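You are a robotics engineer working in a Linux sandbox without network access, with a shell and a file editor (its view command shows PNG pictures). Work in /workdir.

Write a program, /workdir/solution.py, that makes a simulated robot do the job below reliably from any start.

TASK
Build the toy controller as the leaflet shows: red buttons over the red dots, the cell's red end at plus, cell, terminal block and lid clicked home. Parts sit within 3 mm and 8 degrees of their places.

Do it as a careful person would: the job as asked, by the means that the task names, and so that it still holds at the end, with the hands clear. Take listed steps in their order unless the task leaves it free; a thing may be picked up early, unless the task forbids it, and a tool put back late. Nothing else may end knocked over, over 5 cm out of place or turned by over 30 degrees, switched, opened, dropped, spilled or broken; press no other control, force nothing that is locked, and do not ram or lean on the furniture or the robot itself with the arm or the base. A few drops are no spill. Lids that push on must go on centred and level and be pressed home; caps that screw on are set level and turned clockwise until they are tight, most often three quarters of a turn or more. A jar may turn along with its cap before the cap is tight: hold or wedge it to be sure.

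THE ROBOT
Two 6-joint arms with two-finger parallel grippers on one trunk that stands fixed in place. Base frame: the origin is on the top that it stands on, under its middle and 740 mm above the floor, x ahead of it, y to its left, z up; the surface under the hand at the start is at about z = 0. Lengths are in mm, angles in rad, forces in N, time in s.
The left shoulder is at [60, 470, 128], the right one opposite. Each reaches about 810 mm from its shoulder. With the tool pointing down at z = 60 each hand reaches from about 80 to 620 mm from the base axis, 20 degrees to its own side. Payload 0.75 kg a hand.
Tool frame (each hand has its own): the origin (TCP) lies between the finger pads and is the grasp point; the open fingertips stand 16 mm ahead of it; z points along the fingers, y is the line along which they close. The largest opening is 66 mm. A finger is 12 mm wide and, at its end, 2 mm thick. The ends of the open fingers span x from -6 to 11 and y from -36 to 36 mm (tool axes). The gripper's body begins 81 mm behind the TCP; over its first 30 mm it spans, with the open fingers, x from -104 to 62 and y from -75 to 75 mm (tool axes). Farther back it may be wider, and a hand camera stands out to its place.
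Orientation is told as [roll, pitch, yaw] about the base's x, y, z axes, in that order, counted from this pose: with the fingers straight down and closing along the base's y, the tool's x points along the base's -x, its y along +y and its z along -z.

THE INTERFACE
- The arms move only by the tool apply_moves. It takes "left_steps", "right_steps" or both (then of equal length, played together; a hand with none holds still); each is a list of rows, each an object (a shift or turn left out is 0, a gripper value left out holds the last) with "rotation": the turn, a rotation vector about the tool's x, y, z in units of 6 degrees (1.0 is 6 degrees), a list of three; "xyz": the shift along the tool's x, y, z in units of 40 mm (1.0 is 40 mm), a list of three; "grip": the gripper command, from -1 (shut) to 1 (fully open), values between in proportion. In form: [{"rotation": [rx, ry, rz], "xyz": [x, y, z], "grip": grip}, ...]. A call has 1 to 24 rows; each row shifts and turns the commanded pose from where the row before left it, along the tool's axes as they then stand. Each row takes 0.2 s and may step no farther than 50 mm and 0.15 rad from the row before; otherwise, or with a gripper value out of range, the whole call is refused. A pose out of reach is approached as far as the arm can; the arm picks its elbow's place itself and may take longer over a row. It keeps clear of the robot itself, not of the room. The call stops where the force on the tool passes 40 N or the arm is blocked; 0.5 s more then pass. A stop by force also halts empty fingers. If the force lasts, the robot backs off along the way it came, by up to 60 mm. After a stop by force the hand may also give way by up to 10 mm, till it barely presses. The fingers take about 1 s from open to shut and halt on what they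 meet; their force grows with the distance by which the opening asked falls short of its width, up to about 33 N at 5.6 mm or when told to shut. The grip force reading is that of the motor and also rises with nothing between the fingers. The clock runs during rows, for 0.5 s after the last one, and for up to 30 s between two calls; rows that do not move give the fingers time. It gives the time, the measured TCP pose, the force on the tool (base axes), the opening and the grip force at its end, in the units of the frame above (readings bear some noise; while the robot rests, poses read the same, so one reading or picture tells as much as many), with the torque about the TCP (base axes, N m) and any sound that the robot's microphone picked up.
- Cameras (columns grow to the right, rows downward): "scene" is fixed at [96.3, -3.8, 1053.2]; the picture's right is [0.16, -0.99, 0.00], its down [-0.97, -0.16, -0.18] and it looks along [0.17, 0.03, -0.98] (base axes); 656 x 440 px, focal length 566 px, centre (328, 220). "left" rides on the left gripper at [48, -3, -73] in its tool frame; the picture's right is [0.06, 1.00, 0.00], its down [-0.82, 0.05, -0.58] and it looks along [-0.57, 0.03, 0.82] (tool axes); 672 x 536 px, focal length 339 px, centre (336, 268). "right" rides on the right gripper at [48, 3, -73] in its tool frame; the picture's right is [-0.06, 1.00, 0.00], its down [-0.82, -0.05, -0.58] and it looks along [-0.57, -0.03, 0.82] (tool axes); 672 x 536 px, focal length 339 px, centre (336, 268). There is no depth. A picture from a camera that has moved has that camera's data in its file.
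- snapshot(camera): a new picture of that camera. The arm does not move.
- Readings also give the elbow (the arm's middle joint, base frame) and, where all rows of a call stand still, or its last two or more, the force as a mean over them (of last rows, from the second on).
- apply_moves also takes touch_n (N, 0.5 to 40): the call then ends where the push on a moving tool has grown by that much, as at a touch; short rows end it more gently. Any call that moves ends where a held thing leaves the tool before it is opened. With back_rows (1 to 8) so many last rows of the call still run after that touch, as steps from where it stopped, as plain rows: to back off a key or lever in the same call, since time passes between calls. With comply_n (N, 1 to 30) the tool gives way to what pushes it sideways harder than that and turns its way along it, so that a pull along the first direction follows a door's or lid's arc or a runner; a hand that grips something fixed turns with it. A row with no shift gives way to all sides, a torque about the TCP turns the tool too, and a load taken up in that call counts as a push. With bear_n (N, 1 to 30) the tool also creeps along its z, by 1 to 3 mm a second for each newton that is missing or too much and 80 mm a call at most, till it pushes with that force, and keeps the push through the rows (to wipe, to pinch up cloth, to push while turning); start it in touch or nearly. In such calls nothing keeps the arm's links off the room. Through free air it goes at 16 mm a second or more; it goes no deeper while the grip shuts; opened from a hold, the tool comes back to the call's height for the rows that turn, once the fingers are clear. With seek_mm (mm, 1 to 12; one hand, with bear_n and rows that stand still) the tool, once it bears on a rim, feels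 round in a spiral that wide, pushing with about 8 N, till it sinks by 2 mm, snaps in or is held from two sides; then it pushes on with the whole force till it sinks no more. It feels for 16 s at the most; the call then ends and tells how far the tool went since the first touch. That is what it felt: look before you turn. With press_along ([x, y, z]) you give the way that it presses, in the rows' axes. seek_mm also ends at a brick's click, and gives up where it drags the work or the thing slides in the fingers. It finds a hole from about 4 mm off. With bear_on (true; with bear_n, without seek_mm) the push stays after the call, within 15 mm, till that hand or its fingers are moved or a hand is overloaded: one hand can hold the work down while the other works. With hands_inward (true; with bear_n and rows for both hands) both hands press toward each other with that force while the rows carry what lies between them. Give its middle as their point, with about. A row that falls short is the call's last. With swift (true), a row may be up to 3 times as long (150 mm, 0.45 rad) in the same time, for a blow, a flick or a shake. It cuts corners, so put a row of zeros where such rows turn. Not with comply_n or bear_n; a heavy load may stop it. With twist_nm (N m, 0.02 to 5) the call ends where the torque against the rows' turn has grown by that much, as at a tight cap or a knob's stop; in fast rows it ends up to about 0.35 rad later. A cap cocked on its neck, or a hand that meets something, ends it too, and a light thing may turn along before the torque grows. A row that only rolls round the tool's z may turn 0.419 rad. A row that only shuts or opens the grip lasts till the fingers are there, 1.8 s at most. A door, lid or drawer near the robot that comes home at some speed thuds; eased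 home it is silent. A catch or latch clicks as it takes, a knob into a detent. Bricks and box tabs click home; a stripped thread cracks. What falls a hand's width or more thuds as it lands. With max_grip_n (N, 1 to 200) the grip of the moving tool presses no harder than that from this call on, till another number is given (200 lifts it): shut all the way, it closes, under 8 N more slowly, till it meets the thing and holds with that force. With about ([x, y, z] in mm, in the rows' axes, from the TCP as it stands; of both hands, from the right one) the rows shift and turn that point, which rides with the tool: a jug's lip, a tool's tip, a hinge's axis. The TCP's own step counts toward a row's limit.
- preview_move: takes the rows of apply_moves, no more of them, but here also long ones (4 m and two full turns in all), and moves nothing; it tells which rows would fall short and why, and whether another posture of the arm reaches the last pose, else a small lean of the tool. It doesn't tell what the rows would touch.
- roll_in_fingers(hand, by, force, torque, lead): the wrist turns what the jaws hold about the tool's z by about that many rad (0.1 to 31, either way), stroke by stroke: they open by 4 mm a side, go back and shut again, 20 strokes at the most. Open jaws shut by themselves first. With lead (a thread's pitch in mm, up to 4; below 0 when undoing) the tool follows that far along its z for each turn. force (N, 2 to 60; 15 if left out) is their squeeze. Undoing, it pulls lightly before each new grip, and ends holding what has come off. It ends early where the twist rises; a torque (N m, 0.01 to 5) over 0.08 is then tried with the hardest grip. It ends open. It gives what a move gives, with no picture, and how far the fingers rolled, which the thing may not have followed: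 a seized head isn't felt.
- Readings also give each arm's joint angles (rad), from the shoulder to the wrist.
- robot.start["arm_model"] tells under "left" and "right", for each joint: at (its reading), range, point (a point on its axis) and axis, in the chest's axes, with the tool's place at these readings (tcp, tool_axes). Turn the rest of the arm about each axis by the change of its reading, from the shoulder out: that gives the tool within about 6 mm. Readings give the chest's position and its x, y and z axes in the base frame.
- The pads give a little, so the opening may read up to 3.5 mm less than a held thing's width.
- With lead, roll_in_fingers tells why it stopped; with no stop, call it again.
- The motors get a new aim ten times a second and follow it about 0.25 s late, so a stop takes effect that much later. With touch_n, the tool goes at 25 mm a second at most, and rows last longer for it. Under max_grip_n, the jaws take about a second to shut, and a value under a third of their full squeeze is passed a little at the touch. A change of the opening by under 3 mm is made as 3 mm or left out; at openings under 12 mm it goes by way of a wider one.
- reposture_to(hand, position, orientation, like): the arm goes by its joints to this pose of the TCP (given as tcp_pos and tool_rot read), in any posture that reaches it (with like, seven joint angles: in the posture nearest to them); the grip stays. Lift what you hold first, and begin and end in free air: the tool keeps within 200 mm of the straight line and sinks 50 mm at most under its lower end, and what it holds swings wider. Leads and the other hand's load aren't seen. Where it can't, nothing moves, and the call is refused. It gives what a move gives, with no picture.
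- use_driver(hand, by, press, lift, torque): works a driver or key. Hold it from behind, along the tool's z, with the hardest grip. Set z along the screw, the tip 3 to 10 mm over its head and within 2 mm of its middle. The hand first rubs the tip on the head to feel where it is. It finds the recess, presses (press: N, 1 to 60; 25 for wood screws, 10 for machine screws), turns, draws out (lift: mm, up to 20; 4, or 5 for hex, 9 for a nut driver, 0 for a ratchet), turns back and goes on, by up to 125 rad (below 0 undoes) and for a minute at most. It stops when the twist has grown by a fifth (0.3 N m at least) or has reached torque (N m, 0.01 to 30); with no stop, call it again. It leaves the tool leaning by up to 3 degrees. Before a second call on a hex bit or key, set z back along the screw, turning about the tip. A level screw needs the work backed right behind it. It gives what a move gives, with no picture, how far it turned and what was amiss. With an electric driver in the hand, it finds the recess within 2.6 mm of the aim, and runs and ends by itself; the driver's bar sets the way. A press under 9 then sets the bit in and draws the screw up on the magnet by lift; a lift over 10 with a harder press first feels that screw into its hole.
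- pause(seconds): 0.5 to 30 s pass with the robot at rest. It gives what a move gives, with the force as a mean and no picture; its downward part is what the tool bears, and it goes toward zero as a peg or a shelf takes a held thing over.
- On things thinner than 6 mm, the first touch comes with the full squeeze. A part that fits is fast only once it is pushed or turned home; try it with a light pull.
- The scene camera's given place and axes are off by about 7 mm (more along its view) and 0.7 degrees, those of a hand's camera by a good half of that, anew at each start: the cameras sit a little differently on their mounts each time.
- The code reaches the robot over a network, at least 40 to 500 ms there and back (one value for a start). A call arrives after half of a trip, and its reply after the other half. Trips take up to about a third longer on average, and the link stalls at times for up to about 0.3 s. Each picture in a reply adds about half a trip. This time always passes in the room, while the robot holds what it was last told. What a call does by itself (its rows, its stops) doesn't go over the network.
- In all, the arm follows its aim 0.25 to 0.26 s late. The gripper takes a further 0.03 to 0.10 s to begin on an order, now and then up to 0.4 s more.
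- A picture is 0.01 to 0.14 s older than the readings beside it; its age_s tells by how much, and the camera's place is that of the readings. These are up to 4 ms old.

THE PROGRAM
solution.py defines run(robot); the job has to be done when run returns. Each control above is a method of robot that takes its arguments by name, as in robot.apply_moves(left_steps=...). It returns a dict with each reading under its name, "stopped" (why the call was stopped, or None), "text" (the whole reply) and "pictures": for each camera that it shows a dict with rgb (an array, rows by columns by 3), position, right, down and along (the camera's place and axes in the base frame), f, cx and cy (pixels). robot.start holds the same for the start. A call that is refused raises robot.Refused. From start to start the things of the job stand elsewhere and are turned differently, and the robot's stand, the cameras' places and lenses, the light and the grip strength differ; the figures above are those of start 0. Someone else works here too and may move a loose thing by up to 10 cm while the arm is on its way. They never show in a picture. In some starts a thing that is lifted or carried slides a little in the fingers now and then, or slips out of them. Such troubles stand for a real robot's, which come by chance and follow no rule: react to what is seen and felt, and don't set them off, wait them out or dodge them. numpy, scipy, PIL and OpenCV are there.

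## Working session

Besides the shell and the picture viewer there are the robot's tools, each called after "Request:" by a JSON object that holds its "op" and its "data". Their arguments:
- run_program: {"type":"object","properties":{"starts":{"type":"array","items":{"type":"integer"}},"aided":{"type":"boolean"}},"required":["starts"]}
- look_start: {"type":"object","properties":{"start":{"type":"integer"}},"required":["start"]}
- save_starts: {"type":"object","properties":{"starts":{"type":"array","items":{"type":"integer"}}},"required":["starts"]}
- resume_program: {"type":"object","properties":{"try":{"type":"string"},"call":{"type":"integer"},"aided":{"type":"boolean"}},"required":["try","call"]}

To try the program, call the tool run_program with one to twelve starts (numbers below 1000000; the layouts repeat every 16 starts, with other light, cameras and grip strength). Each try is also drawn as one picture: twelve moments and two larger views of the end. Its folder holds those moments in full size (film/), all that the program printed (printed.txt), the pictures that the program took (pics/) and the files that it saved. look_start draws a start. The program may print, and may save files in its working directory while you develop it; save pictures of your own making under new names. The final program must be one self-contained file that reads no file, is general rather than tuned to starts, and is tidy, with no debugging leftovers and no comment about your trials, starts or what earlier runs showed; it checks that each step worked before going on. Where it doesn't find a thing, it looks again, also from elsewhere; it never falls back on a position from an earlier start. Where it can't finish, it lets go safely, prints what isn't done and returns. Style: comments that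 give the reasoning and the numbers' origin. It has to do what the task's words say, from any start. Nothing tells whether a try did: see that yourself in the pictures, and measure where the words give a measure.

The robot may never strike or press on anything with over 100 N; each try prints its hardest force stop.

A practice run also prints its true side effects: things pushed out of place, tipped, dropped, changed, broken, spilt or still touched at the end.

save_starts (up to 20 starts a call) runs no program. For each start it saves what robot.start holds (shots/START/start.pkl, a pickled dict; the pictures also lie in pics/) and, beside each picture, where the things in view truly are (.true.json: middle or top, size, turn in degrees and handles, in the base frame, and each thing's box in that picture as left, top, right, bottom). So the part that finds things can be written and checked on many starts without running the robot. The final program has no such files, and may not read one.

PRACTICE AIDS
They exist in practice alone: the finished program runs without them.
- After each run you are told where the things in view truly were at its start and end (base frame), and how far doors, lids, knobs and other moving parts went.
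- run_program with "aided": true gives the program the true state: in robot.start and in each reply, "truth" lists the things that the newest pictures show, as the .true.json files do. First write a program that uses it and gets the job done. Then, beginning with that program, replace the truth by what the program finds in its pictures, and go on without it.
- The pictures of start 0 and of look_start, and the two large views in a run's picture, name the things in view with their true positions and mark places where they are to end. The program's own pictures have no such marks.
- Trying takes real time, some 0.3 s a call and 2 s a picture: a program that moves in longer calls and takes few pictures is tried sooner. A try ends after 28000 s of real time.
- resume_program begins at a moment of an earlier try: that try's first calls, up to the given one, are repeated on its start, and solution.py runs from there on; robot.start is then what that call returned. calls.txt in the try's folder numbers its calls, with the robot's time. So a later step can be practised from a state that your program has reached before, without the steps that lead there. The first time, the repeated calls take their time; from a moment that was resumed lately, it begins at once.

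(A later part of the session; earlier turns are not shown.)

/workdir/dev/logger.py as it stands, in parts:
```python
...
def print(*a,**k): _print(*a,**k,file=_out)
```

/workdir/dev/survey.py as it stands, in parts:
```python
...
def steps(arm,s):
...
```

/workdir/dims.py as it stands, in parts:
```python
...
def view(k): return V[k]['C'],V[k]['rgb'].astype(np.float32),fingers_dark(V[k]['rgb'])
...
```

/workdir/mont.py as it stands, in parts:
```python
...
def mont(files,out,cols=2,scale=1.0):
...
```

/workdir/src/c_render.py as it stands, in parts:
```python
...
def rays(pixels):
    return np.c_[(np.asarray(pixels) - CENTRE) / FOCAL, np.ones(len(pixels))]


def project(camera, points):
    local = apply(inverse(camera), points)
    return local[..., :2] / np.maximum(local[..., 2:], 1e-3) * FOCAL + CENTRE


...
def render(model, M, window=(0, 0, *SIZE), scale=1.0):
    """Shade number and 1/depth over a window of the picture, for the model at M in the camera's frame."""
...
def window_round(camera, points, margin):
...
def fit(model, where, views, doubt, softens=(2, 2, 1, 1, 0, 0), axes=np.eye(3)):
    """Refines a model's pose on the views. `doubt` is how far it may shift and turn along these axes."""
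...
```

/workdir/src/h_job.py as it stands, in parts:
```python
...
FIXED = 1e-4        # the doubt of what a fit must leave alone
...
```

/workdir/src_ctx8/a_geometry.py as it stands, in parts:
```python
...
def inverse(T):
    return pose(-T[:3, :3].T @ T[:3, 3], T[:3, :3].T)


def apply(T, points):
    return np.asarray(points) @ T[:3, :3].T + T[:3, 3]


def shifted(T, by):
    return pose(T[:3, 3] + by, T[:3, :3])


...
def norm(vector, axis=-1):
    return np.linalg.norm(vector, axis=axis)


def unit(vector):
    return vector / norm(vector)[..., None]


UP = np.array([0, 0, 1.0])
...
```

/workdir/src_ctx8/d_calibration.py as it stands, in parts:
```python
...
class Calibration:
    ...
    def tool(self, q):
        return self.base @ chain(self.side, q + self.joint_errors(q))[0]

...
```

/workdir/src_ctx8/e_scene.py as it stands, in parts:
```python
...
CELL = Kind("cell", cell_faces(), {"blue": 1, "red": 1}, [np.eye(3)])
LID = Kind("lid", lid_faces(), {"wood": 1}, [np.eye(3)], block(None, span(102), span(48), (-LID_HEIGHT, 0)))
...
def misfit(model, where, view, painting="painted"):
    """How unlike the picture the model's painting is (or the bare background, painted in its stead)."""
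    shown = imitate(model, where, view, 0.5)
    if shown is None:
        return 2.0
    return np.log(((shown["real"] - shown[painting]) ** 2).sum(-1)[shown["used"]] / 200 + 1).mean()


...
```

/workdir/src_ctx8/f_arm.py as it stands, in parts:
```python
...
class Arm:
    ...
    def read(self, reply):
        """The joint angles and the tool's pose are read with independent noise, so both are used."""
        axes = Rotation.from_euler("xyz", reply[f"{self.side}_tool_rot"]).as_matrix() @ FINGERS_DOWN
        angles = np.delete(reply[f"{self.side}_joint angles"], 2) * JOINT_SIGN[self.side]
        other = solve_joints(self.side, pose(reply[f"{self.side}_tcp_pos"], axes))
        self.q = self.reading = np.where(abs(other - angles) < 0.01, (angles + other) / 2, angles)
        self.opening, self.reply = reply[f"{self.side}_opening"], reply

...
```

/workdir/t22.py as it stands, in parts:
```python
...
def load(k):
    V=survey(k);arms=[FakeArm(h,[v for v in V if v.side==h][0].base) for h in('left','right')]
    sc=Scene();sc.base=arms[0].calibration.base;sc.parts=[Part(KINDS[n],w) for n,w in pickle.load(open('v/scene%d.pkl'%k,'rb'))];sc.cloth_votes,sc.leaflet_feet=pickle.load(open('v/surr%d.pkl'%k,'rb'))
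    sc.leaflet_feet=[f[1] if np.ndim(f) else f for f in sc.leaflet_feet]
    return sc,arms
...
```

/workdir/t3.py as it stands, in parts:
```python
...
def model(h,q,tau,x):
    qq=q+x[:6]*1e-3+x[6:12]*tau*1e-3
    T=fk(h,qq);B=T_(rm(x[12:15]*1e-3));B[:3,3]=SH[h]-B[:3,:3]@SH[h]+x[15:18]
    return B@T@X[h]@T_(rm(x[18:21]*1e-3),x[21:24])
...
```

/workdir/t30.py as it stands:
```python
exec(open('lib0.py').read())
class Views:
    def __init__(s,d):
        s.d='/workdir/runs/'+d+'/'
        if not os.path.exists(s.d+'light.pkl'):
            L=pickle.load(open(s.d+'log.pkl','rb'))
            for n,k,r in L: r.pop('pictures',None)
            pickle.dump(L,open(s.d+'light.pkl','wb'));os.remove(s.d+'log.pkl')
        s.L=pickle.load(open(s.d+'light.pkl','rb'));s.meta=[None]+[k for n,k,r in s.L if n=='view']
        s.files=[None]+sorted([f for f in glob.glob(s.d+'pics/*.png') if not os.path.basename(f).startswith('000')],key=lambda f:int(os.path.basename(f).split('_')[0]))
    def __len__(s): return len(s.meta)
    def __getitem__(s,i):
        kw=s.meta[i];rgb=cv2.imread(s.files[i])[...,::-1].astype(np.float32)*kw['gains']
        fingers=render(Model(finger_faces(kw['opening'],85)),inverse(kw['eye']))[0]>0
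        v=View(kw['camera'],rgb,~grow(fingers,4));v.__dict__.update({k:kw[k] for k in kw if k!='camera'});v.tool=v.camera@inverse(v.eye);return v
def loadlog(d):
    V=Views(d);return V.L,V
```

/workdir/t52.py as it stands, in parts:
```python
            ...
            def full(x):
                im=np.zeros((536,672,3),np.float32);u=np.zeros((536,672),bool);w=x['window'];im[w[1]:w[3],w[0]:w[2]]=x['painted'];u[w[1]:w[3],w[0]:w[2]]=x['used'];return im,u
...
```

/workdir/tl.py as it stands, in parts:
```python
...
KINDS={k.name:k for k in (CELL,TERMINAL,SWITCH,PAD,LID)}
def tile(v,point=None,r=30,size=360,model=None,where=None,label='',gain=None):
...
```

View /tmp/m.png

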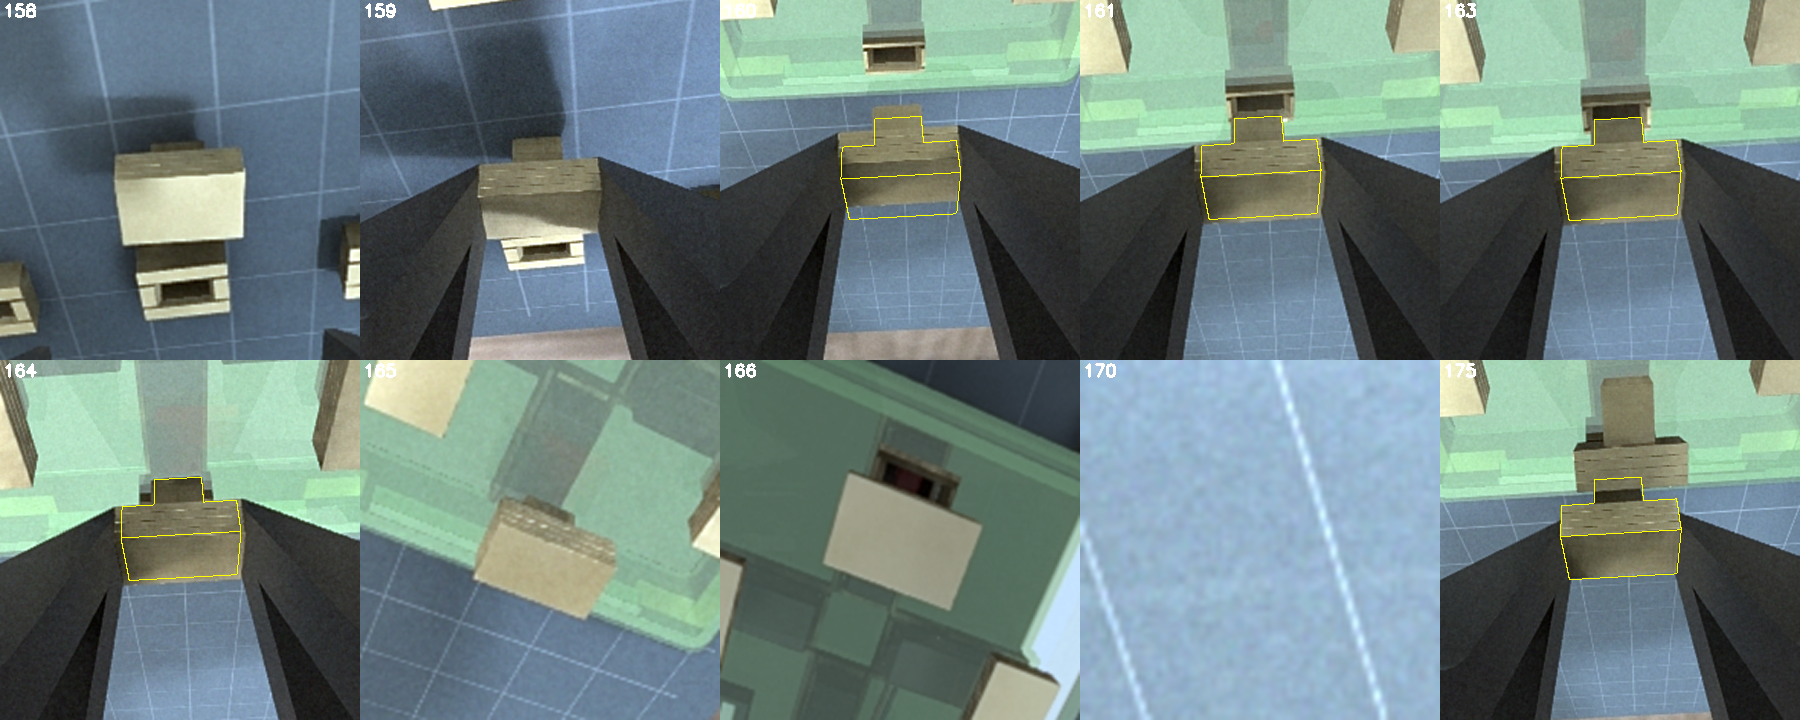

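```bash
cd /workdir && export OMP_NUM_THREADS=1 OPENBLAS_NUM_THREADS=1; cat > t62.py <<'E'
exec(open('tl.py').read())
import re
def note(*a): pass
def nums(s): return np.array([float(x) for x in re.findall(r'-?\d+\.?\d*(?:e-?\d+)?',s)])
# for each grasp: the at-grasp view, the recorded pose, and the following held views
def grasps(run):
    L,V=loadlog(run);out=[];look=0
    for l in open('runs/%s/debug.txt'%run):
        m=re.match(r'   look #(\d+)',l)
        if m: look=int(m[1])
        if l.startswith('at grasp') and look+1<len(V.meta) and V.meta[look+1]['held']: out.append((look,nums(l)))
    return V,out
if __name__=='__main__':
  for run in sys.argv[1:]:
    V,G=grasps(run)
    for look,x in G:
        v=V[look];name,ih=V.meta[look+1]['held'];K=KINDS[name]
        if K is LID or K is CELL: continue
        found=v.tool@ih;along=unit(np.cross(v.tool[:3,1],UP));exp=shifted(found,-x[6]*along)
        S=np.arange(-6,6.1,0.75);M=np.array([misfit(K.model,shifted(exp,s*along),v) for s in S])
        best=S[(M+0.004*S**2).argmin()]
        w=fit(K.model,shifted(exp,best*along),[v],[2]+[FIXED]*5,(1,1,0,0),np.c_[along,np.cross(UP,along),UP]);s2=(w-exp)[:3,3]@along
        h=V[look+1];e=h.tool@ih
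        f=fit(K.model,e,[h],[3,0.3,3,FIXED,FIXED,FIXED],(4,3,2,2,1,1,1,0,0,0),h.tool[:3,:3]);d=(inverse(h.tool)@f-ih)[:3,3]
        f2=fit(K.model,e,[h],[FIXED,0.3,3,FIXED,FIXED,FIXED],(4,3,2,2,1,1,1,0,0),h.tool[:3,:3]);d2=(inverse(h.tool)@f2-ih)[:3,3]
        print(run,look,name[:3],'%.1f %.1f | %.1f %.1f | %.1f | %.2f %.2f %.2f'%(x[6],s2,d[0],d[2],d2[2],misfit(K.model,e,h),misfit(K.model,f,h),misfit(K.model,f2,h)),flush=True)
E
python3 t62.py 021_start11 021_start14 021_start1 021_start0 020_start7 020_start6 020_start11 > /tmp/o1 & python3 t62.py 021_start3 021_start4 021_start15 021_start9 020_start12 020_start13 020_start14 > /tmp/o2; wait; cat /tmp/o1 /tmp/o2 > /tmp/o3; python3 - <<'E'
import numpy as np
R=[l.replace('|','').split() for l in open('/tmp/o3')];A=np.array([r[3:] for r in R],float)
for k in('swi','ter','key'):
    m=np.array([r[2]==k for r in R]);a=A[m]
    print(k,m.sum(),'old',a[:,0].std().round(2),'new',a[:,1].std().round(2),'diff',np.percentile(abs(a[:,0]-a[:,1]),[50,90,99]).round(2),'free x',np.percentile(a[:,2],[2,16,50,84,98]).round(1),'free z',np.percentile(a[:,3],[2,16,50,84,98]).round(1),'z only',np.percentile(a[:,4],[2,16,50,84,98]).round(1))
for r,a in zip(R,A):
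    if abs(a[0]-a[1])>0.7 or abs(a[4])>1.7: print(*r)
E
```

```text
swi 152 old 0.32 new 2.19 diff [0.  4.6 7.1] free x [-1.5 -0.6 -0.3  0.   0.7] free z [-1.4  0.   0.6  1.8  4.5] z only [-1.3 -0.6 -0.1  0.6  2.6]
ter 38 old 0.4 new 2.08 diff [0.   4.6  4.86] free x [-4.6 -0.8 -0.4 -0.1  0.4] free z [-0.7  0.2  0.8  2.5 13.2] z only [-0.7 -0.4 -0.2  0.6  5. ]
key 110 old 0.66 new 2.96 diff [0.1  5.62 7.35] free x [-6.  -2.2 -0.7  0.   2.3] free z [-5.   0.   1.4  4.  12.1] z only [-2.3 -0.2  0.1  0.7  4.3]
021_start11 35 ter -1.4 -6.1 -7.6 20.4 5.7 1.40 0.92 0.96
021_start11 45 ter -0.1 -4.7 -0.4 0.6 -0.5 1.66 1.62 1.61
021_start11 54 swi 0.0 -3.8 -0.2 0.3 -0.4 0.84 0.81 0.81
021_start11 85 swi -0.1 -0.1 -0.5 3.7 2.5 1.55 1.43 1.45
021_start11 92 swi 0.1 -3.9 -0.3 0.4 -0.1 0.36 0.33 0.35
021_start11 108 swi -0.3 -6.6 -0.1 0.4 0.2 0.33 0.32 0.32
021_start11 153 key 0.2 -4.2 -4.8 11.3 0.4 0.87 0.58 0.82
021_start11 159 key 4.0 -2.2 1.8 2.3 6.2 0.74 0.45 0.44
021_start11 195 key 0.2 4.3 -0.8 2.8 1.0 1.22 1.14 1.15
021_start11 200 key -0.1 -3.4 -3.4 5.4 0.0 0.72 0.67 0.72
021_start11 205 key -0.5 -6.1 -1.0 0.7 -1.8 1.35 1.22 1.26
021_start11 210 key 0.0 0.0 -3.4 8.0 2.1 1.10 0.81 1.00
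021_start14 35 ter 0.4 -3.2 -0.6 1.6 0.3 0.76 0.73 0.75
021_start14 45 ter 0.1 2.5 -0.4 0.9 0.1 1.07 1.03 1.03
021_start14 61 swi -0.1 -4.7 -0.1 0.4 0.1 0.77 0.76 0.76
021_start14 69 swi 0.1 -6.6 0.1 0.3 0.5 0.95 0.91 0.90
021_start14 88 swi 0.3 2.1 0.8 -2.6 -0.4 0.95 0.96 0.95
021_start14 181 swi -0.4 -0.4 -0.5 3.2 1.8 0.48 0.31 0.34
021_start14 215 key 0.4 -2.6 3.1 -7.9 0.2 0.64 0.78 0.63
021_start14 253 key -1.1 6.3 -2.2 7.4 3.4 1.21 1.01 1.18
021_start14 258 key 2.2 -5.6 0.9 -1.8 -0.1 0.56 0.55 0.56
021_start1 158 swi 0.2 -6.3 -0.1 0.1 -0.1 0.42 0.41 0.42
021_start1 179 key 0.2 5.3 0.0 0.7 0.7 0.45 0.40 0.40
021_start1 186 key -0.1 -3.5 -1.4 2.5 -0.2 0.26 0.24 0.26
021_start1 192 key 0.4 6.5 2.4 -6.2 0.1 0.46 0.52 0.46
021_start1 223 key -0.1 -3.1 -0.2 0.5 -0.0 1.68 1.65 1.64
021_start1 229 key 0.8 6.1 1.2 1.0 3.5 0.51 0.41 0.42
021_start0 42 ter -0.3 -5.1 0.4 -1.8 -0.7 1.47 1.41 1.36
021_start0 53 swi -0.1 -6.5 -0.5 0.5 -1.0 1.48 1.37 1.37
021_start0 61 swi -0.0 -5.1 -0.3 0.4 -0.3 0.80 0.76 0.77
021_start0 69 swi 0.2 -6.6 -0.1 2.1 2.0 1.14 0.92 0.92
021_start0 85 swi 0.4 -6.6 -0.3 0.8 0.1 0.40 0.32 0.33
021_start0 90 swi -0.1 -0.1 -0.8 4.1 2.6 0.85 0.32 0.39
021_start0 142 key 0.9 6.5 -7.6 12.3 -0.7 1.97 1.78 1.95
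021_start0 164 key -0.1 -3.5 -1.0 4.4 2.2 1.23 1.27 1.30
021_start0 171 key 0.3 6.3 -0.4 0.8 0.1 0.42 0.41 0.41
021_start0 177 key -0.3 -3.9 3.5 -4.8 0.3 0.59 0.82 0.61
020_start7 63 swi -0.2 -1.3 -0.6 0.9 -0.6 1.02 0.91 0.99
020_start7 134 key 1.1 2.2 -0.6 3.9 3.0 0.50 0.34 0.35
020_start7 148 key 2.0 6.3 -5.2 10.0 0.3 0.91 0.78 0.90
020_start7 169 key -0.0 -3.5 -4.1 9.4 1.2 1.25 1.15 1.28
020_start7 175 key 0.7 0.7 -7.5 16.6 4.3 1.31 0.98 1.19
020_start7 181 key 0.2 -1.6 -3.5 4.5 -2.0 1.37 1.16 1.25
020_start6 70 swi -0.1 -4.8 -0.1 -0.2 -0.6 0.98 0.92 0.92
020_start6 157 key -0.2 2.0 -1.1 1.9 0.2 0.71 0.60 0.71
020_start6 164 key -0.5 -5.4 -0.7 0.9 -0.7 1.25 1.18 1.16
020_start6 175 key -0.5 -4.8 -1.5 1.1 -2.3 1.42 1.06 1.03
020_start11 36 ter -1.3 -4.5 -1.4 9.0 4.7 1.31 0.89 0.95
020_start11 46 ter -0.0 -4.6 -0.4 0.4 -0.5 1.61 1.56 1.55
020_start11 55 swi 0.1 -3.8 -0.2 0.4 -0.3 0.87 0.83 0.82
020_start11 130 swi 0.0 -4.4 2.0 -2.9 0.3 0.89 0.99 0.90
020_start11 139 swi -0.2 -3.0 -0.4 4.8 3.7 1.07 0.82 0.85
021_start3 65 swi 0.4 4.5 0.2 0.6 1.0 1.29 1.20 1.20
021_start3 91 swi -0.9 -2.2 1.1 0.6 2.5 1.00 0.83 0.90
021_start3 99 swi -0.1 -5.5 -0.6 0.5 -0.5 0.80 0.66 0.69
021_start3 111 swi 0.3 -7.0 -0.6 1.3 0.1 0.36 0.30 0.34
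021_start3 116 swi 0.1 4.0 0.1 0.3 0.6 0.51 0.42 0.41
021_start3 170 key -0.0 -3.0 0.0 -0.3 -0.2 0.48 0.47 0.47
021_start3 176 key -0.1 -2.9 -0.5 0.6 -0.7 1.10 1.06 1.06
021_start3 185 key 0.5 3.0 0.5 3.4 4.2 1.07 1.04 1.03
021_start3 191 key 0.2 -2.3 -1.2 2.1 -0.2 1.88 1.89 1.89
021_start4 34 ter -0.1 -3.3 -3.6 10.7 0.2 1.30 0.98 1.30
021_start4 44 ter 0.2 -4.7 -0.2 0.3 -0.2 1.43 1.42 1.41
021_start4 62 swi 0.0 -4.2 -0.1 0.2 -0.2 0.89 0.87 0.88
021_start4 129 swi -0.2 -0.2 0.7 2.5 4.0 0.88 0.28 0.35
021_start4 168 key 0.0 -0.8 -4.5 6.1 0.1 1.89 1.71 1.88
021_start4 176 key -0.2 -0.5 -3.0 2.7 -2.6 0.99 0.92 0.92
021_start4 186 key 0.1 -3.2 -2.2 6.3 1.4 1.29 1.23 1.30
021_start4 192 key -0.2 4.5 -0.0 0.7 0.6 0.53 0.48 0.48
021_start15 33 ter 0.3 0.3 0.4 2.7 3.5 0.86 0.19 0.22
021_start15 90 swi -0.6 -5.4 -3.6 4.5 -0.6 1.02 0.63 0.95
021_start15 95 swi 0.1 -4.5 -0.5 2.4 1.1 1.21 1.07 1.10
021_start15 102 swi -0.1 -2.0 -0.6 2.5 1.5 0.84 0.67 0.70
021_start15 119 swi -0.0 -3.9 -0.1 0.2 -0.0 0.69 0.69 0.68
021_start15 131 swi -0.5 -5.4 -0.7 1.1 -1.0 1.24 1.15 1.18
021_start15 149 key -0.2 -3.0 -0.0 -0.1 -0.2 0.38 0.38 0.38
021_start15 155 key -0.1 -2.6 -0.4 0.8 0.1 0.51 0.50 0.51
021_start15 175 key -0.2 -2.7 -1.7 3.7 0.4 1.33 1.31 1.31
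021_start15 188 key 0.2 -2.3 -0.3 0.7 -0.1 0.39 0.38 0.39
021_start9 56 swi 0.2 -4.3 -0.2 0.6 -0.1 0.50 0.48 0.49
021_start9 125 key -0.5 -4.1 -2.2 3.3 -0.5 0.41 0.34 0.38
021_start9 131 key -0.0 -3.2 -0.5 0.9 0.0 0.53 0.51 0.53
021_start9 138 key 0.5 -5.8 -0.0 0.4 0.3 0.40 0.39 0.39
021_start9 168 key 0.7 6.5 -0.2 0.7 0.4 0.35 0.32 0.32
021_start9 174 key 1.4 5.4 1.2 1.6 4.3 0.95 0.90 0.89
020_start12 60 swi 0.2 4.6 -0.3 0.8 0.0 1.43 1.42 1.42
020_start12 72 swi 0.4 4.6 -0.2 0.7 0.4 0.58 0.54 0.56
020_start12 80 swi 0.4 0.4 0.3 1.2 2.0 1.18 0.96 0.96
020_start12 115 swi 0.4 0.4 -0.3 2.6 1.9 0.51 0.30 0.31
020_start12 166 key 0.2 -3.0 -0.1 -0.0 -0.2 0.50 0.49 0.49
020_start12 174 key -0.7 -4.0 -0.5 -0.0 -0.9 1.00 0.94 0.94
020_start12 182 key 0.2 6.3 0.2 -0.3 0.2 0.45 0.43 0.43
020_start12 192 key 0.1 -3.7 -1.1 1.9 0.1 0.35 0.33 0.35
020_start12 205 key -0.7 5.5 -1.0 0.2 -2.1 1.27 1.02 1.03
020_start13 65 ter 0.6 2.2 0.1 2.1 2.4 1.44 1.07 1.07
020_start13 100 swi 0.4 -6.8 0.6 0.1 1.3 1.42 1.30 1.37
020_start13 140 swi -0.1 -0.1 0.2 2.2 2.6 0.42 0.26 0.26
020_start13 189 key 0.2 -3.1 -0.7 1.6 0.4 1.37 1.31 1.37
020_start13 209 key 0.3 -3.1 -0.1 0.4 0.2 0.46 0.45 0.44
020_start13 217 key -0.7 6.2 -1.0 -0.4 -2.9 2.01 1.88 1.88
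020_start13 222 key -0.3 5.8 -1.0 2.1 0.3 1.59 1.51 1.57
020_start14 38 ter 0.1 -3.6 -0.7 1.7 0.3 0.79 0.76 0.78
020_start14 66 swi -0.1 -7.0 0.1 0.9 1.1 0.96 0.79 0.80
020_start14 82 swi 0.0 -4.8 -0.1 -0.3 -0.4 1.39 1.35 1.35
020_start14 94 swi 0.1 2.2 -0.1 0.5 0.2 1.00 0.95 0.96
```

```bash
cd /workdir && export OMP_NUM_THREADS=1 OPENBLAS_NUM_THREADS=1; cat > t63.py <<'E'
exec(open('t62.py').read().split("if __name__")[0])
ims=[];ims2=[]
for run,look in [('021_start11',35),('021_start11',159),('021_start14',253),('021_start14',258),('020_start7',134),('020_start7',148),('021_start9',174)]:
    V,G=grasps(run);x=dict(G)[look];v=V[look];name,ih=V.meta[look+1]['held'];K=KINDS[name]
    found=v.tool@ih;along=unit(np.cross(v.tool[:3,1],UP));exp=shifted(found,-x[6]*along);ax=np.c_[along,np.cross(UP,along),UP]
    r=[(fit(K.model,exp,[v],[d]+[FIXED]*5,s,ax)-exp)[:3,3]@along for d,s in((2,(2,1,1,0,0)),(0.7,(2,1,1,0,0)),(0.7,(1,1,0,0)))]
    print(run,look,x[6],np.round(r,1))
    ims.append(tile(v,exp[:3,3],26,260,K.model,exp,'%s %d %.1f'%(run[-2:],look,x[6])))
    h=V[look+1];e=h.tool@inverse(v.tool)@exp;ims2.append(tile(h,e[:3,3],26,260,K.model,e,'next'))
mont(ims+ims2,'/tmp/m.png',7)
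E
python3 t63.py
```

```text
021_start11 35 -1.42 [-0.5 -0.4 -0.3]
021_start11 159 4.02 [-0.5 -0.4 -0.4]
021_start14 253 -1.09 [-1.  -1.  -0.9]
021_start14 258 2.24 [2.2 2.1 2.1]
020_start7 134 1.11 [0.9 0.9 0.9]
020_start7 148 2.02 [1.2 1.1 0.5]
021_start9 174 1.36 [0.2 0.2 0.1]
```

View /tmp/m.png

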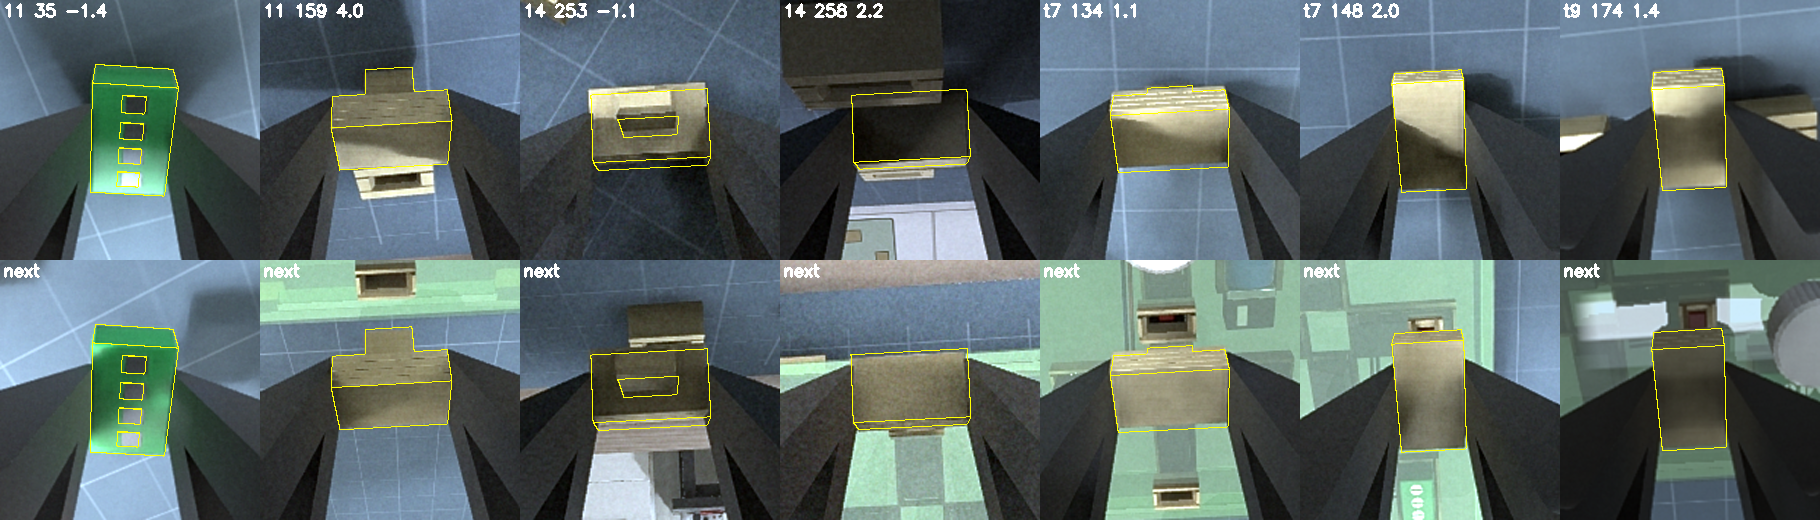

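```bash
cd /workdir && export OMP_NUM_THREADS=1 OPENBLAS_NUM_THREADS=1; cat > t64.py <<'E'
exec(open('t62.py').read().split("if __name__")[0])
# all held looks of small parts, with the in-hand pose that a fine at-grasp fit gives
cases=[]
for d in sorted(glob.glob('runs/02[01]_*')):
    run=d.split('/')[1];V,G=grasps(run)
    for look,x in G:
        v=V[look];name,ih=V.meta[look+1]['held'];K=KINDS[name]
        if K is LID or K is CELL: continue
        found=v.tool@ih;along=unit(np.cross(v.tool[:3,1],UP));exp=shifted(found,-x[6]*along);ax=np.c_[along,np.cross(UP,along),UP]
        w=fit(K.model,exp,[v],[1]+[FIXED]*5,(1,1,0,0,0),ax)
        n=look+1;ns=[]
        while n<len(V.meta) and V.meta[n]['held']: ns.append(n);n+=1
        cases.append((run,name,inverse(v.tool)@w,ns,(w-exp)[:3,3]@along,x[6]))
pickle.dump(cases,open('v/cases.pkl','wb'))
a=np.array([c[4:] for c in cases]);print(len(cases),a.std(0),np.sort(abs(a[:,0]))[-8:])
E
python3 t64.py; cat > t65.py <<'E'
exec(open('t62.py').read().split("if __name__")[0])
cases=pickle.load(open('v/cases.pkl','rb'));out=[];last=None
def edge_score(model,where,view,way,steps):
    win=window_round(view.camera,apply(where,model.points),4)
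    shades,near=render(model,inverse(view.camera)@where,win,2)
    a,b=shades[:-1],shades[1:];v,u=np.nonzero((a!=b))
    n=np.maximum(near[:-1],near[1:])[v,u];px=np.c_[u+.5,v+1]/2+win[:2]
    P=apply(view.camera,rays(px)/n[:,None])
    px=project(view.camera,P+steps[:,None,None]*way).astype(np.float32)-.5
    light=np.log(view.rgb+8)
    s=lambda p,im=light: cv2.remap(im,p.astype(np.float32),None,cv2.INTER_LINEAR)
    d=norm(s(px+[0,1.2])-s(px-[0,1.2]));ok=s(px,view.usable.astype(np.float32))>.99
    return (np.tanh(d/.35)*ok).sum(1)/(ok.sum(1)+1)
if __name__=='__main__':
  k0,k1=int(sys.argv[1]),int(sys.argv[2])
  for run,name,ih,ns,_,_ in cases[k0::k1]:
    if run!=last: L,V=loadlog(run);last=run
    K=KINDS[name]
    for n in ns[:2]:
        h=V[n];e=h.tool@ih
        f2=fit(K.model,e,[h],[FIXED,0.3,3,FIXED,FIXED,FIXED],(4,3,2,2,1,1,1,0,0),h.tool[:3,:3]);d2=(inverse(h.tool)@f2-ih)[2,3]
        S=np.arange(-3,10.1,.25);E=edge_score(K.model,e,h,h.tool[:3,2],S)
        out.append((run,n,name,ih,d2,misfit(K.model,e,h),misfit(K.model,f2,h),E))
  pickle.dump(out,open('v/slips%d.pkl'%k0,'wb'))
E
python3 t65.py 0 2 & python3 t65.py 1 2; wait; cat > t66.py <<'E'
exec(open('t62.py').read().split("if __name__")[0])
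O=pickle.load(open('v/slips0.pkl','rb'))+pickle.load(open('v/slips1.pkl','rb'));S=np.arange(-3,10.1,.25)
ims=[];print(len(O))
for run,n,name,ih,d2,m0,m1,E in sorted(O,key=lambda o:o[:2]):
    old=d2 if d2>=1.2 and m1<m0-.06 else 0;near=E[abs(S)<1.1].max();b=S[E.argmax()]
    if old or (b>1.1 and E.max()>near+.03):
        print(len(ims),run,n,name[:3],'old %.1f %.2f %.2f | edge %.2f %.2f %.2f'%(d2,m0,m1,b,near,E.max()))
        L,V=loadlog(run);h=V[n];e=h.tool@ih;ims.append(tile(h,e[:3,3],24,190,KINDS[name].model,e,len(ims)))
mont(ims[:50],'/tmp/m.png',10)
E
python3 t66.py
```

```text
300 [0.38 0.5 ] [1.01 1.04 1.15 1.26 1.28 1.42 1.5  2.21]
527
0 020_start11 140 swi old 3.6 1.05 0.85 | edge 5.25 0.38 0.66
1 020_start11 145 swi old 1.9 1.05 0.86 | edge 2.25 0.61 0.85
2 020_start11 146 swi old 1.9 1.13 0.97 | edge 2.25 0.61 0.86
3 020_start12 67 swi old 2.1 0.92 0.77 | edge 2.00 0.64 0.93
4 020_start12 68 swi old 2.4 0.91 0.83 | edge 2.00 0.62 0.91
5 020_start12 81 swi old 2.0 1.18 0.96 | edge 2.00 0.69 0.86
6 020_start12 82 swi old 2.0 1.18 0.94 | edge 2.00 0.64 0.87
7 020_start12 116 swi old 1.9 0.51 0.31 | edge 2.00 0.74 0.85
8 020_start12 117 swi old 2.4 0.77 0.44 | edge 0.25 0.76 0.76
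9 020_start12 123 swi old 1.2 0.65 0.56 | edge 1.75 0.72 0.82
10 020_start13 141 swi old 2.6 0.42 0.26 | edge 2.50 0.50 0.86
11 020_start13 142 swi old 2.7 0.48 0.28 | edge 2.25 0.50 0.88
12 020_start14 49 ter old 1.4 1.26 1.00 | edge 1.25 0.80 0.86
13 020_start14 50 ter old 1.4 1.30 1.10 | edge 1.25 0.80 0.84
14 020_start7 57 swi old 1.5 1.31 1.16 | edge 1.75 0.73 0.80
15 020_start7 58 swi old -1.3 1.40 1.39 | edge 1.50 0.61 0.73
16 020_start7 110 swi old 1.4 0.66 0.45 | edge 1.25 0.90 0.90
17 020_start7 135 key old 2.7 0.48 0.35 | edge 2.75 0.24 0.66
18 020_start7 136 key old 2.1 0.35 0.33 | edge 2.75 0.34 0.54
19 020_start7 149 key old 1.3 1.01 1.01 | edge 1.75 0.53 0.72
20 020_start7 150 key old 1.3 1.04 1.03 | edge 1.75 0.56 0.71
21 020_start7 176 key old 4.3 1.31 1.19 | edge 0.25 0.81 0.81
22 020_start7 177 key old 3.4 1.23 1.08 | edge 0.25 0.76 0.76
23 021_start0 70 swi old 1.5 1.12 0.91 | edge 1.50 0.70 0.79
24 021_start0 71 swi old 1.5 1.11 0.94 | edge 1.50 0.69 0.79
25 021_start0 91 swi old 2.6 0.85 0.39 | edge 2.50 0.70 0.91
26 021_start0 92 swi old 2.4 0.87 0.42 | edge 2.50 0.71 0.91
27 021_start1 57 ter old 1.3 0.76 0.45 | edge 1.00 0.83 0.83
28 021_start1 230 key old 3.6 0.51 0.42 | edge 4.00 0.17 0.56
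29 021_start1 231 key old 4.3 0.43 0.46 | edge 4.00 0.20 0.59
30 021_start11 86 swi old 2.6 1.55 1.45 | edge 3.00 0.61 0.81
31 021_start11 87 swi old -0.4 1.56 1.55 | edge 2.00 0.70 0.82
32 021_start11 211 key old 2.1 1.10 1.00 | edge 0.00 0.76 0.76
33 021_start14 182 swi old 1.8 0.48 0.34 | edge 2.50 0.63 0.81
34 021_start14 183 swi old 2.3 0.58 0.39 | edge 2.50 0.61 0.84
35 021_start15 34 ter old 3.5 0.86 0.22 | edge 3.25 0.48 0.79
36 021_start15 96 swi old 1.1 1.21 1.10 | edge 1.50 0.76 0.79
37 021_start15 97 swi old 0.9 1.22 1.14 | edge 1.50 0.76 0.80
38 021_start15 103 swi old 1.5 0.84 0.70 | edge 1.75 0.77 0.80
39 021_start15 104 swi old 1.5 0.82 0.70 | edge 1.00 0.78 0.78
40 021_start3 92 swi old 2.8 1.02 0.92 | edge 3.50 0.28 0.88
41 021_start3 93 swi old 2.5 1.02 0.88 | edge 3.75 0.33 0.68
42 021_start4 130 swi old 4.0 0.88 0.35 | edge 4.00 0.44 0.96
43 021_start9 176 key old 1.5 0.96 0.89 | edge 0.75 0.69 0.69
```

View /tmp/m.png

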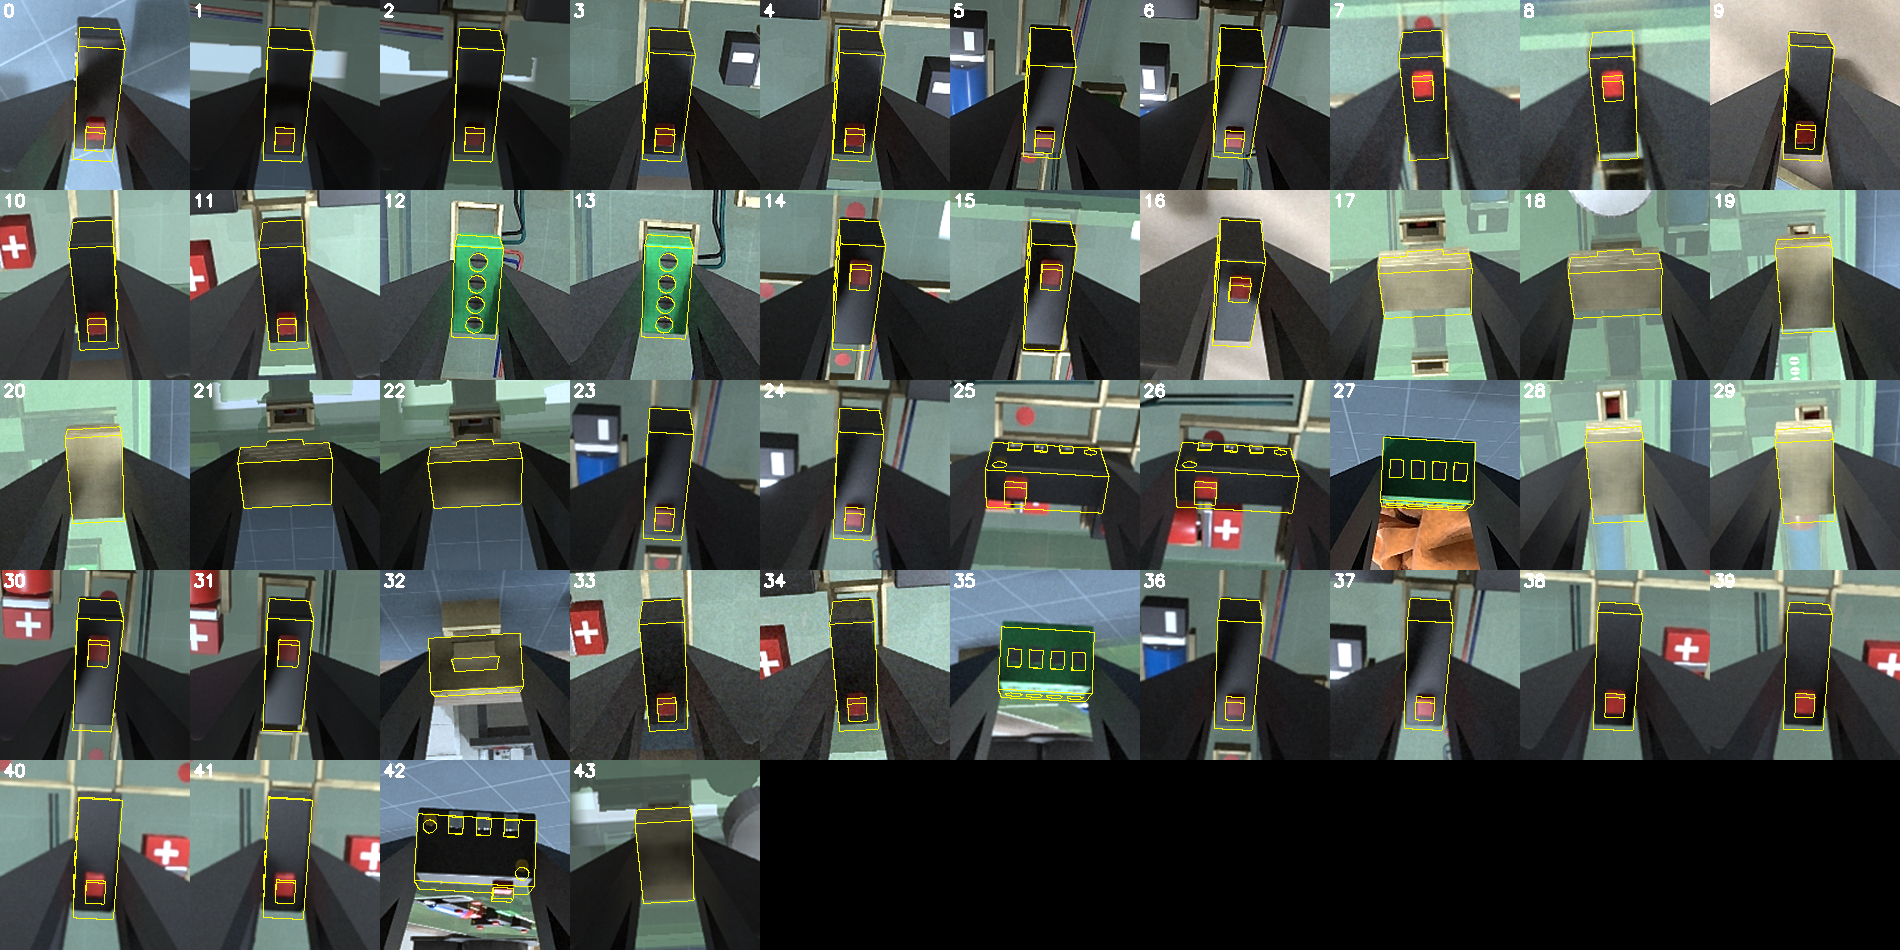

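```bash
cd /workdir && export OMP_NUM_THREADS=1 OPENBLAS_NUM_THREADS=1; cat > t67.py <<'E'
exec(open('t62.py').read().split("if __name__")[0])
O=pickle.load(open('v/slips0.pkl','rb'))+pickle.load(open('v/slips1.pkl','rb'));S=np.arange(-3,10.1,.25)
last=None;rows=[]
for run,n,name,ih,d2,m0,m1,E in sorted(O,key=lambda o:o[:2]):
    if run!=last:
        L,V=loadlog(run);last=run;snaps=[None]+[r for nm,k,r in L if nm=='snapshot']
    kw=V.meta[n];tool=kw['camera']@inverse(kw['eye']);w=tool@ih
    mid={'switch':[0,0,1.3],'terminal block':[0,0,0],'key pad':[0,0,-6]}[name];p=apply(w,mid)
    r=apply(inverse(kw['base']),p);T=[t for t in snaps[n].get('truth',[]) if name in t['name']]
    if not T: continue
    t=min(T,key=lambda t:norm(np.array(t['centre'])-r));c=np.array(t['centre'],float)
    if norm(c-r)>25: continue
    near=E[abs(S)<1.1].max();b=S[E.argmax()]*(E.max()>near+.03)
    rows.append((run,n,name,np.array([-c[1],c[0],c[2]])-p,tool[:3,:3],b,t.get('tilt')))
for run in sorted({r[0] for r in rows}):
    R=[r for r in rows if r[0]==run];off=np.median([r[3] for r in R if r[5]==0],0);res=np.array([r[3]-off for r in R if r[5]==0])
    print(run,'resid',res.std(0).round(2),abs(res).max(0).round(1))
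    for r in R:
        if r[5]>2.2: print('   ',r[1],r[2][:3],r[5],'tool',((r[3]-off)@r[4]).round(1),'down in tool',(-r[4][2]).round(2),r[6])
E
python3 t67.py
```

```text
020_start11 resid [0.42 0.34 0.55] [1.  0.8 1.4]
    140 swi 5.25 tool [ 1.6 -0.5  1.9] down in tool [-0.    0.01  1.  ] 4
    145 swi 2.25 tool [ 0.2 -0.   2.9] down in tool [0. 0. 1.] 0
    146 swi 2.25 tool [-0.2  0.1  2.5] down in tool [-0.  0.  1.] 0
020_start12 resid [0.39 0.44 0.66] [0.7 1.4 1.8]
020_start13 resid [0.37 0.39 0.48] [1.1 1.1 1.2]
    141 swi 2.5 tool [-0.1  0.5  2.4] down in tool [-0.01 -0.01  1.  ] 1
    142 swi 2.25 tool [0.5 0.3 2.5] down in tool [-0.01 -0.    1.  ] 1
020_start14 resid [0.28 0.49 0.3 ] [0.7 1.  0.9]
020_start6 resid [0.33 0.34 0.33] [0.9 0.8 0.8]
020_start7 resid [0.36 0.41 0.95] [0.8 0.8 2.5]
    135 key 2.75 tool [2.2 0.3 0.2] down in tool [-0. -0.  1.] 0
    136 key 2.75 tool [ 1.6  0.1 -0.1] down in tool [-0. -0.  1.] 0
021_start0 resid [0.34 0.33 0.41] [0.8 0.6 1. ]
    91 swi 2.5 tool [ 0.2 -0.2  2.8] down in tool [-0.01 -0.01  1.  ] 0
    92 swi 2.5 tool [-0.5 -0.3  2.3] down in tool [-0. -0.  1.] 0
021_start1 resid [0.47 0.31 0.4 ] [1.3 0.6 1.1]
    230 key 4.0 tool [ 2.1 -0.4  0.2] down in tool [-0.01 -0.    1.  ] 0
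    231 key 4.0 tool [ 2.   0.2 -0.2] down in tool [-0.01  0.    1.  ] 0
021_start11 resid [0.43 0.33 0.39] [1.2 0.8 1. ]
    86 swi 3.0 tool [ 0.2 -0.3  2.7] down in tool [-0.01  0.    1.  ] 1
021_start14 resid [0.89 0.87 0.78] [1.9 1.8 1.9]
    182 swi 2.5 tool [0.3 1.3 2.6] down in tool [-0. -0.  1.] 0
    183 swi 2.5 tool [-0.1  1.5  2.8] down in tool [-0. -0.  1.] 0
021_start15 resid [0.36 0.43 0.83] [0.9 2.  3.1]
021_start3 resid [0.49 0.37 0.36] [1.3 0.8 1. ]
    92 swi 3.5 tool [ 1.1 -0.5  0.7] down in tool [-0.35 -0.    0.94] 1
    93 swi 3.75 tool [ 0.5 -0.6  1.2] down in tool [-0.35 -0.    0.94] 0
021_start4 resid [0.39 0.28 0.34] [1.3 0.6 0.8]
    130 swi 4.0 tool [ 1.1 -0.1  1.7] down in tool [ 0.76 -0.    0.65] 0
021_start9 resid [3.96 3.93 1.41] [22.9 22.8  8. ]
```

```bash
cd /workdir && export OMP_NUM_THREADS=1 OPENBLAS_NUM_THREADS=1; cat > t68.py <<'E'
exec(open('t62.py').read().split("if __name__")[0])
def edge_match(model,where,view,shifts,gap=1.0,sat=.35):
    win=window_round(view.camera,apply(where,model.points),4)
    shades,near=render(model,inverse(view.camera)@where,win,2)
    light=np.log(view.rgb+8);trusted=view.usable.astype(np.float32);sums=0;counts=1
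    s=lambda im,p: cv2.remap(im,p.astype(np.float32),None,cv2.INTER_LINEAR)
    for across in np.eye(2,dtype=int):
        other=[np.roll(a,-across[::-1],(0,1)) for a in (shades,near)]
        v,u=np.nonzero(shades!=other[0])
        P=apply(view.camera,rays((np.c_[u,v]+.5+across/2)/2+win[:2])/np.maximum(near,other[1])[v,u,None])
        px=project(view.camera,P+shifts[:,None])-.5
        ok=s(trusted,project(view.camera,P[None])-.5)>.99 if MASK else np.ones((1,len(P)))
        sums=sums+(np.tanh(norm(s(light,px+gap*across)-s(light,px-gap*across))/sat)*ok).sum(1);counts=counts+ok.sum()
    return sums/counts
MASK=False
A,B=np.meshgrid(np.arange(-4,4.1,.25),np.arange(-6,6.1,.5),indexing='ij')   # across sight, along sight
SIGHT=unit(np.array([-44.5,0,89]));ACR=np.array([SIGHT[2],0,-SIGHT[0]])
SH=A.reshape(-1,1)*ACR+B.reshape(-1,1)*SIGHT
if __name__=='__main__':
  O=pickle.load(open('v/slips%s.pkl'%sys.argv[1],'rb'));last=None;rows=[]
  for run,n,name,ih,d2,m0,m1,E in sorted(O,key=lambda o:o[:2]):
    if run!=last:
        L,V=loadlog(run);last=run;snaps=[None]+[r for nm,k,r in L if nm=='snapshot']
    h=V[n];w=h.tool@ih
    mid={'switch':[0,0,1.3],'terminal block':[0,0,0],'key pad':[0,0,-6]}[name];p=apply(w,mid)
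    r=apply(inverse(h.base),p);T=[t for t in snaps[n].get('truth',[]) if name in t['name']]
    c=np.array(min(T,key=lambda t:norm(np.array(t['centre'])-r))['centre'],float) if T else np.full(3,np.nan)
    if norm(c-r)>25: c=c*np.nan
    Es=[]
    for MASK,gap,sat in((False,1.,.35),(True,1.,.35),(False,.7,.5)): Es.append(edge_match(KINDS[name].model,w,h,SH@h.tool[:3,:3].T,gap,sat))
    rows.append((run,n,name,np.array([-c[1],c[0],c[2]])-p,h.tool[:3,:3],Es))
  pickle.dump(rows,open('v/scan%s.pkl'%sys.argv[1],'wb'))
E
time (python3 t68.py 0 & python3 t68.py 1; wait); cat > t69.py <<'E'
exec(open('t68.py').read().split("if __name__")[0])
rows=sorted(pickle.load(open('v/scan0.pkl','rb'))+pickle.load(open('v/scan1.pkl','rb')),key=lambda r:r[:2])
T={}
for run in {r[0] for r in rows}:
    R=[r for r in rows if r[0]==run];off=np.nanmedian([r[3] for r in R],0)
    for r in R: T[r[:2]]=(r[3]-off)@r[4]
for v in range(3):
    for name in('switch','terminal block','key pad'):
        R=[r for r in rows if r[2]==name];k=np.array([r[5][v].argmax() for r in R])
        print(v,name,len(R),'across',np.percentile(A.ravel()[k],[2,16,50,84,98]),'along',np.percentile(B.ravel()[k],[2,16,50,84,98]))
for r in rows:
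    t=T[r[:2]];E=r[5][0];k=E.argmax()
    if abs(A.ravel()[k])>.8 or 1.6<np.hypot(t[0],t[2])<10:
        print(r[0],r[1],r[2][:3],'truth',t[[0,2]].round(1),*[SH[(E-.002*(SH**2).sum(1)).argmax()][[0,2]].round(1) for E in r[5]],'gain %.2f'%(E.max()-E[norm(SH)<.8].max()))
E
python3 t69.py
```

```text
real	1m5.769s
user	2m2.998s
sys	0m6.159s
Traceback (most recent call last):
  File "/workdir/t69.py", line 1, in <module>
    exec(open('t68.py').read().split("if __name__")[0])
    ~~~~^^^^^^^^^^^^^^^^^^^^^^^^^^^^^^^^^^^^^^^^^^^^^^^
  File "<string>", line 1
    exec(open('t62.py').read().split("
                                     ^
SyntaxError: unterminated string literal (detected at line 1)
```

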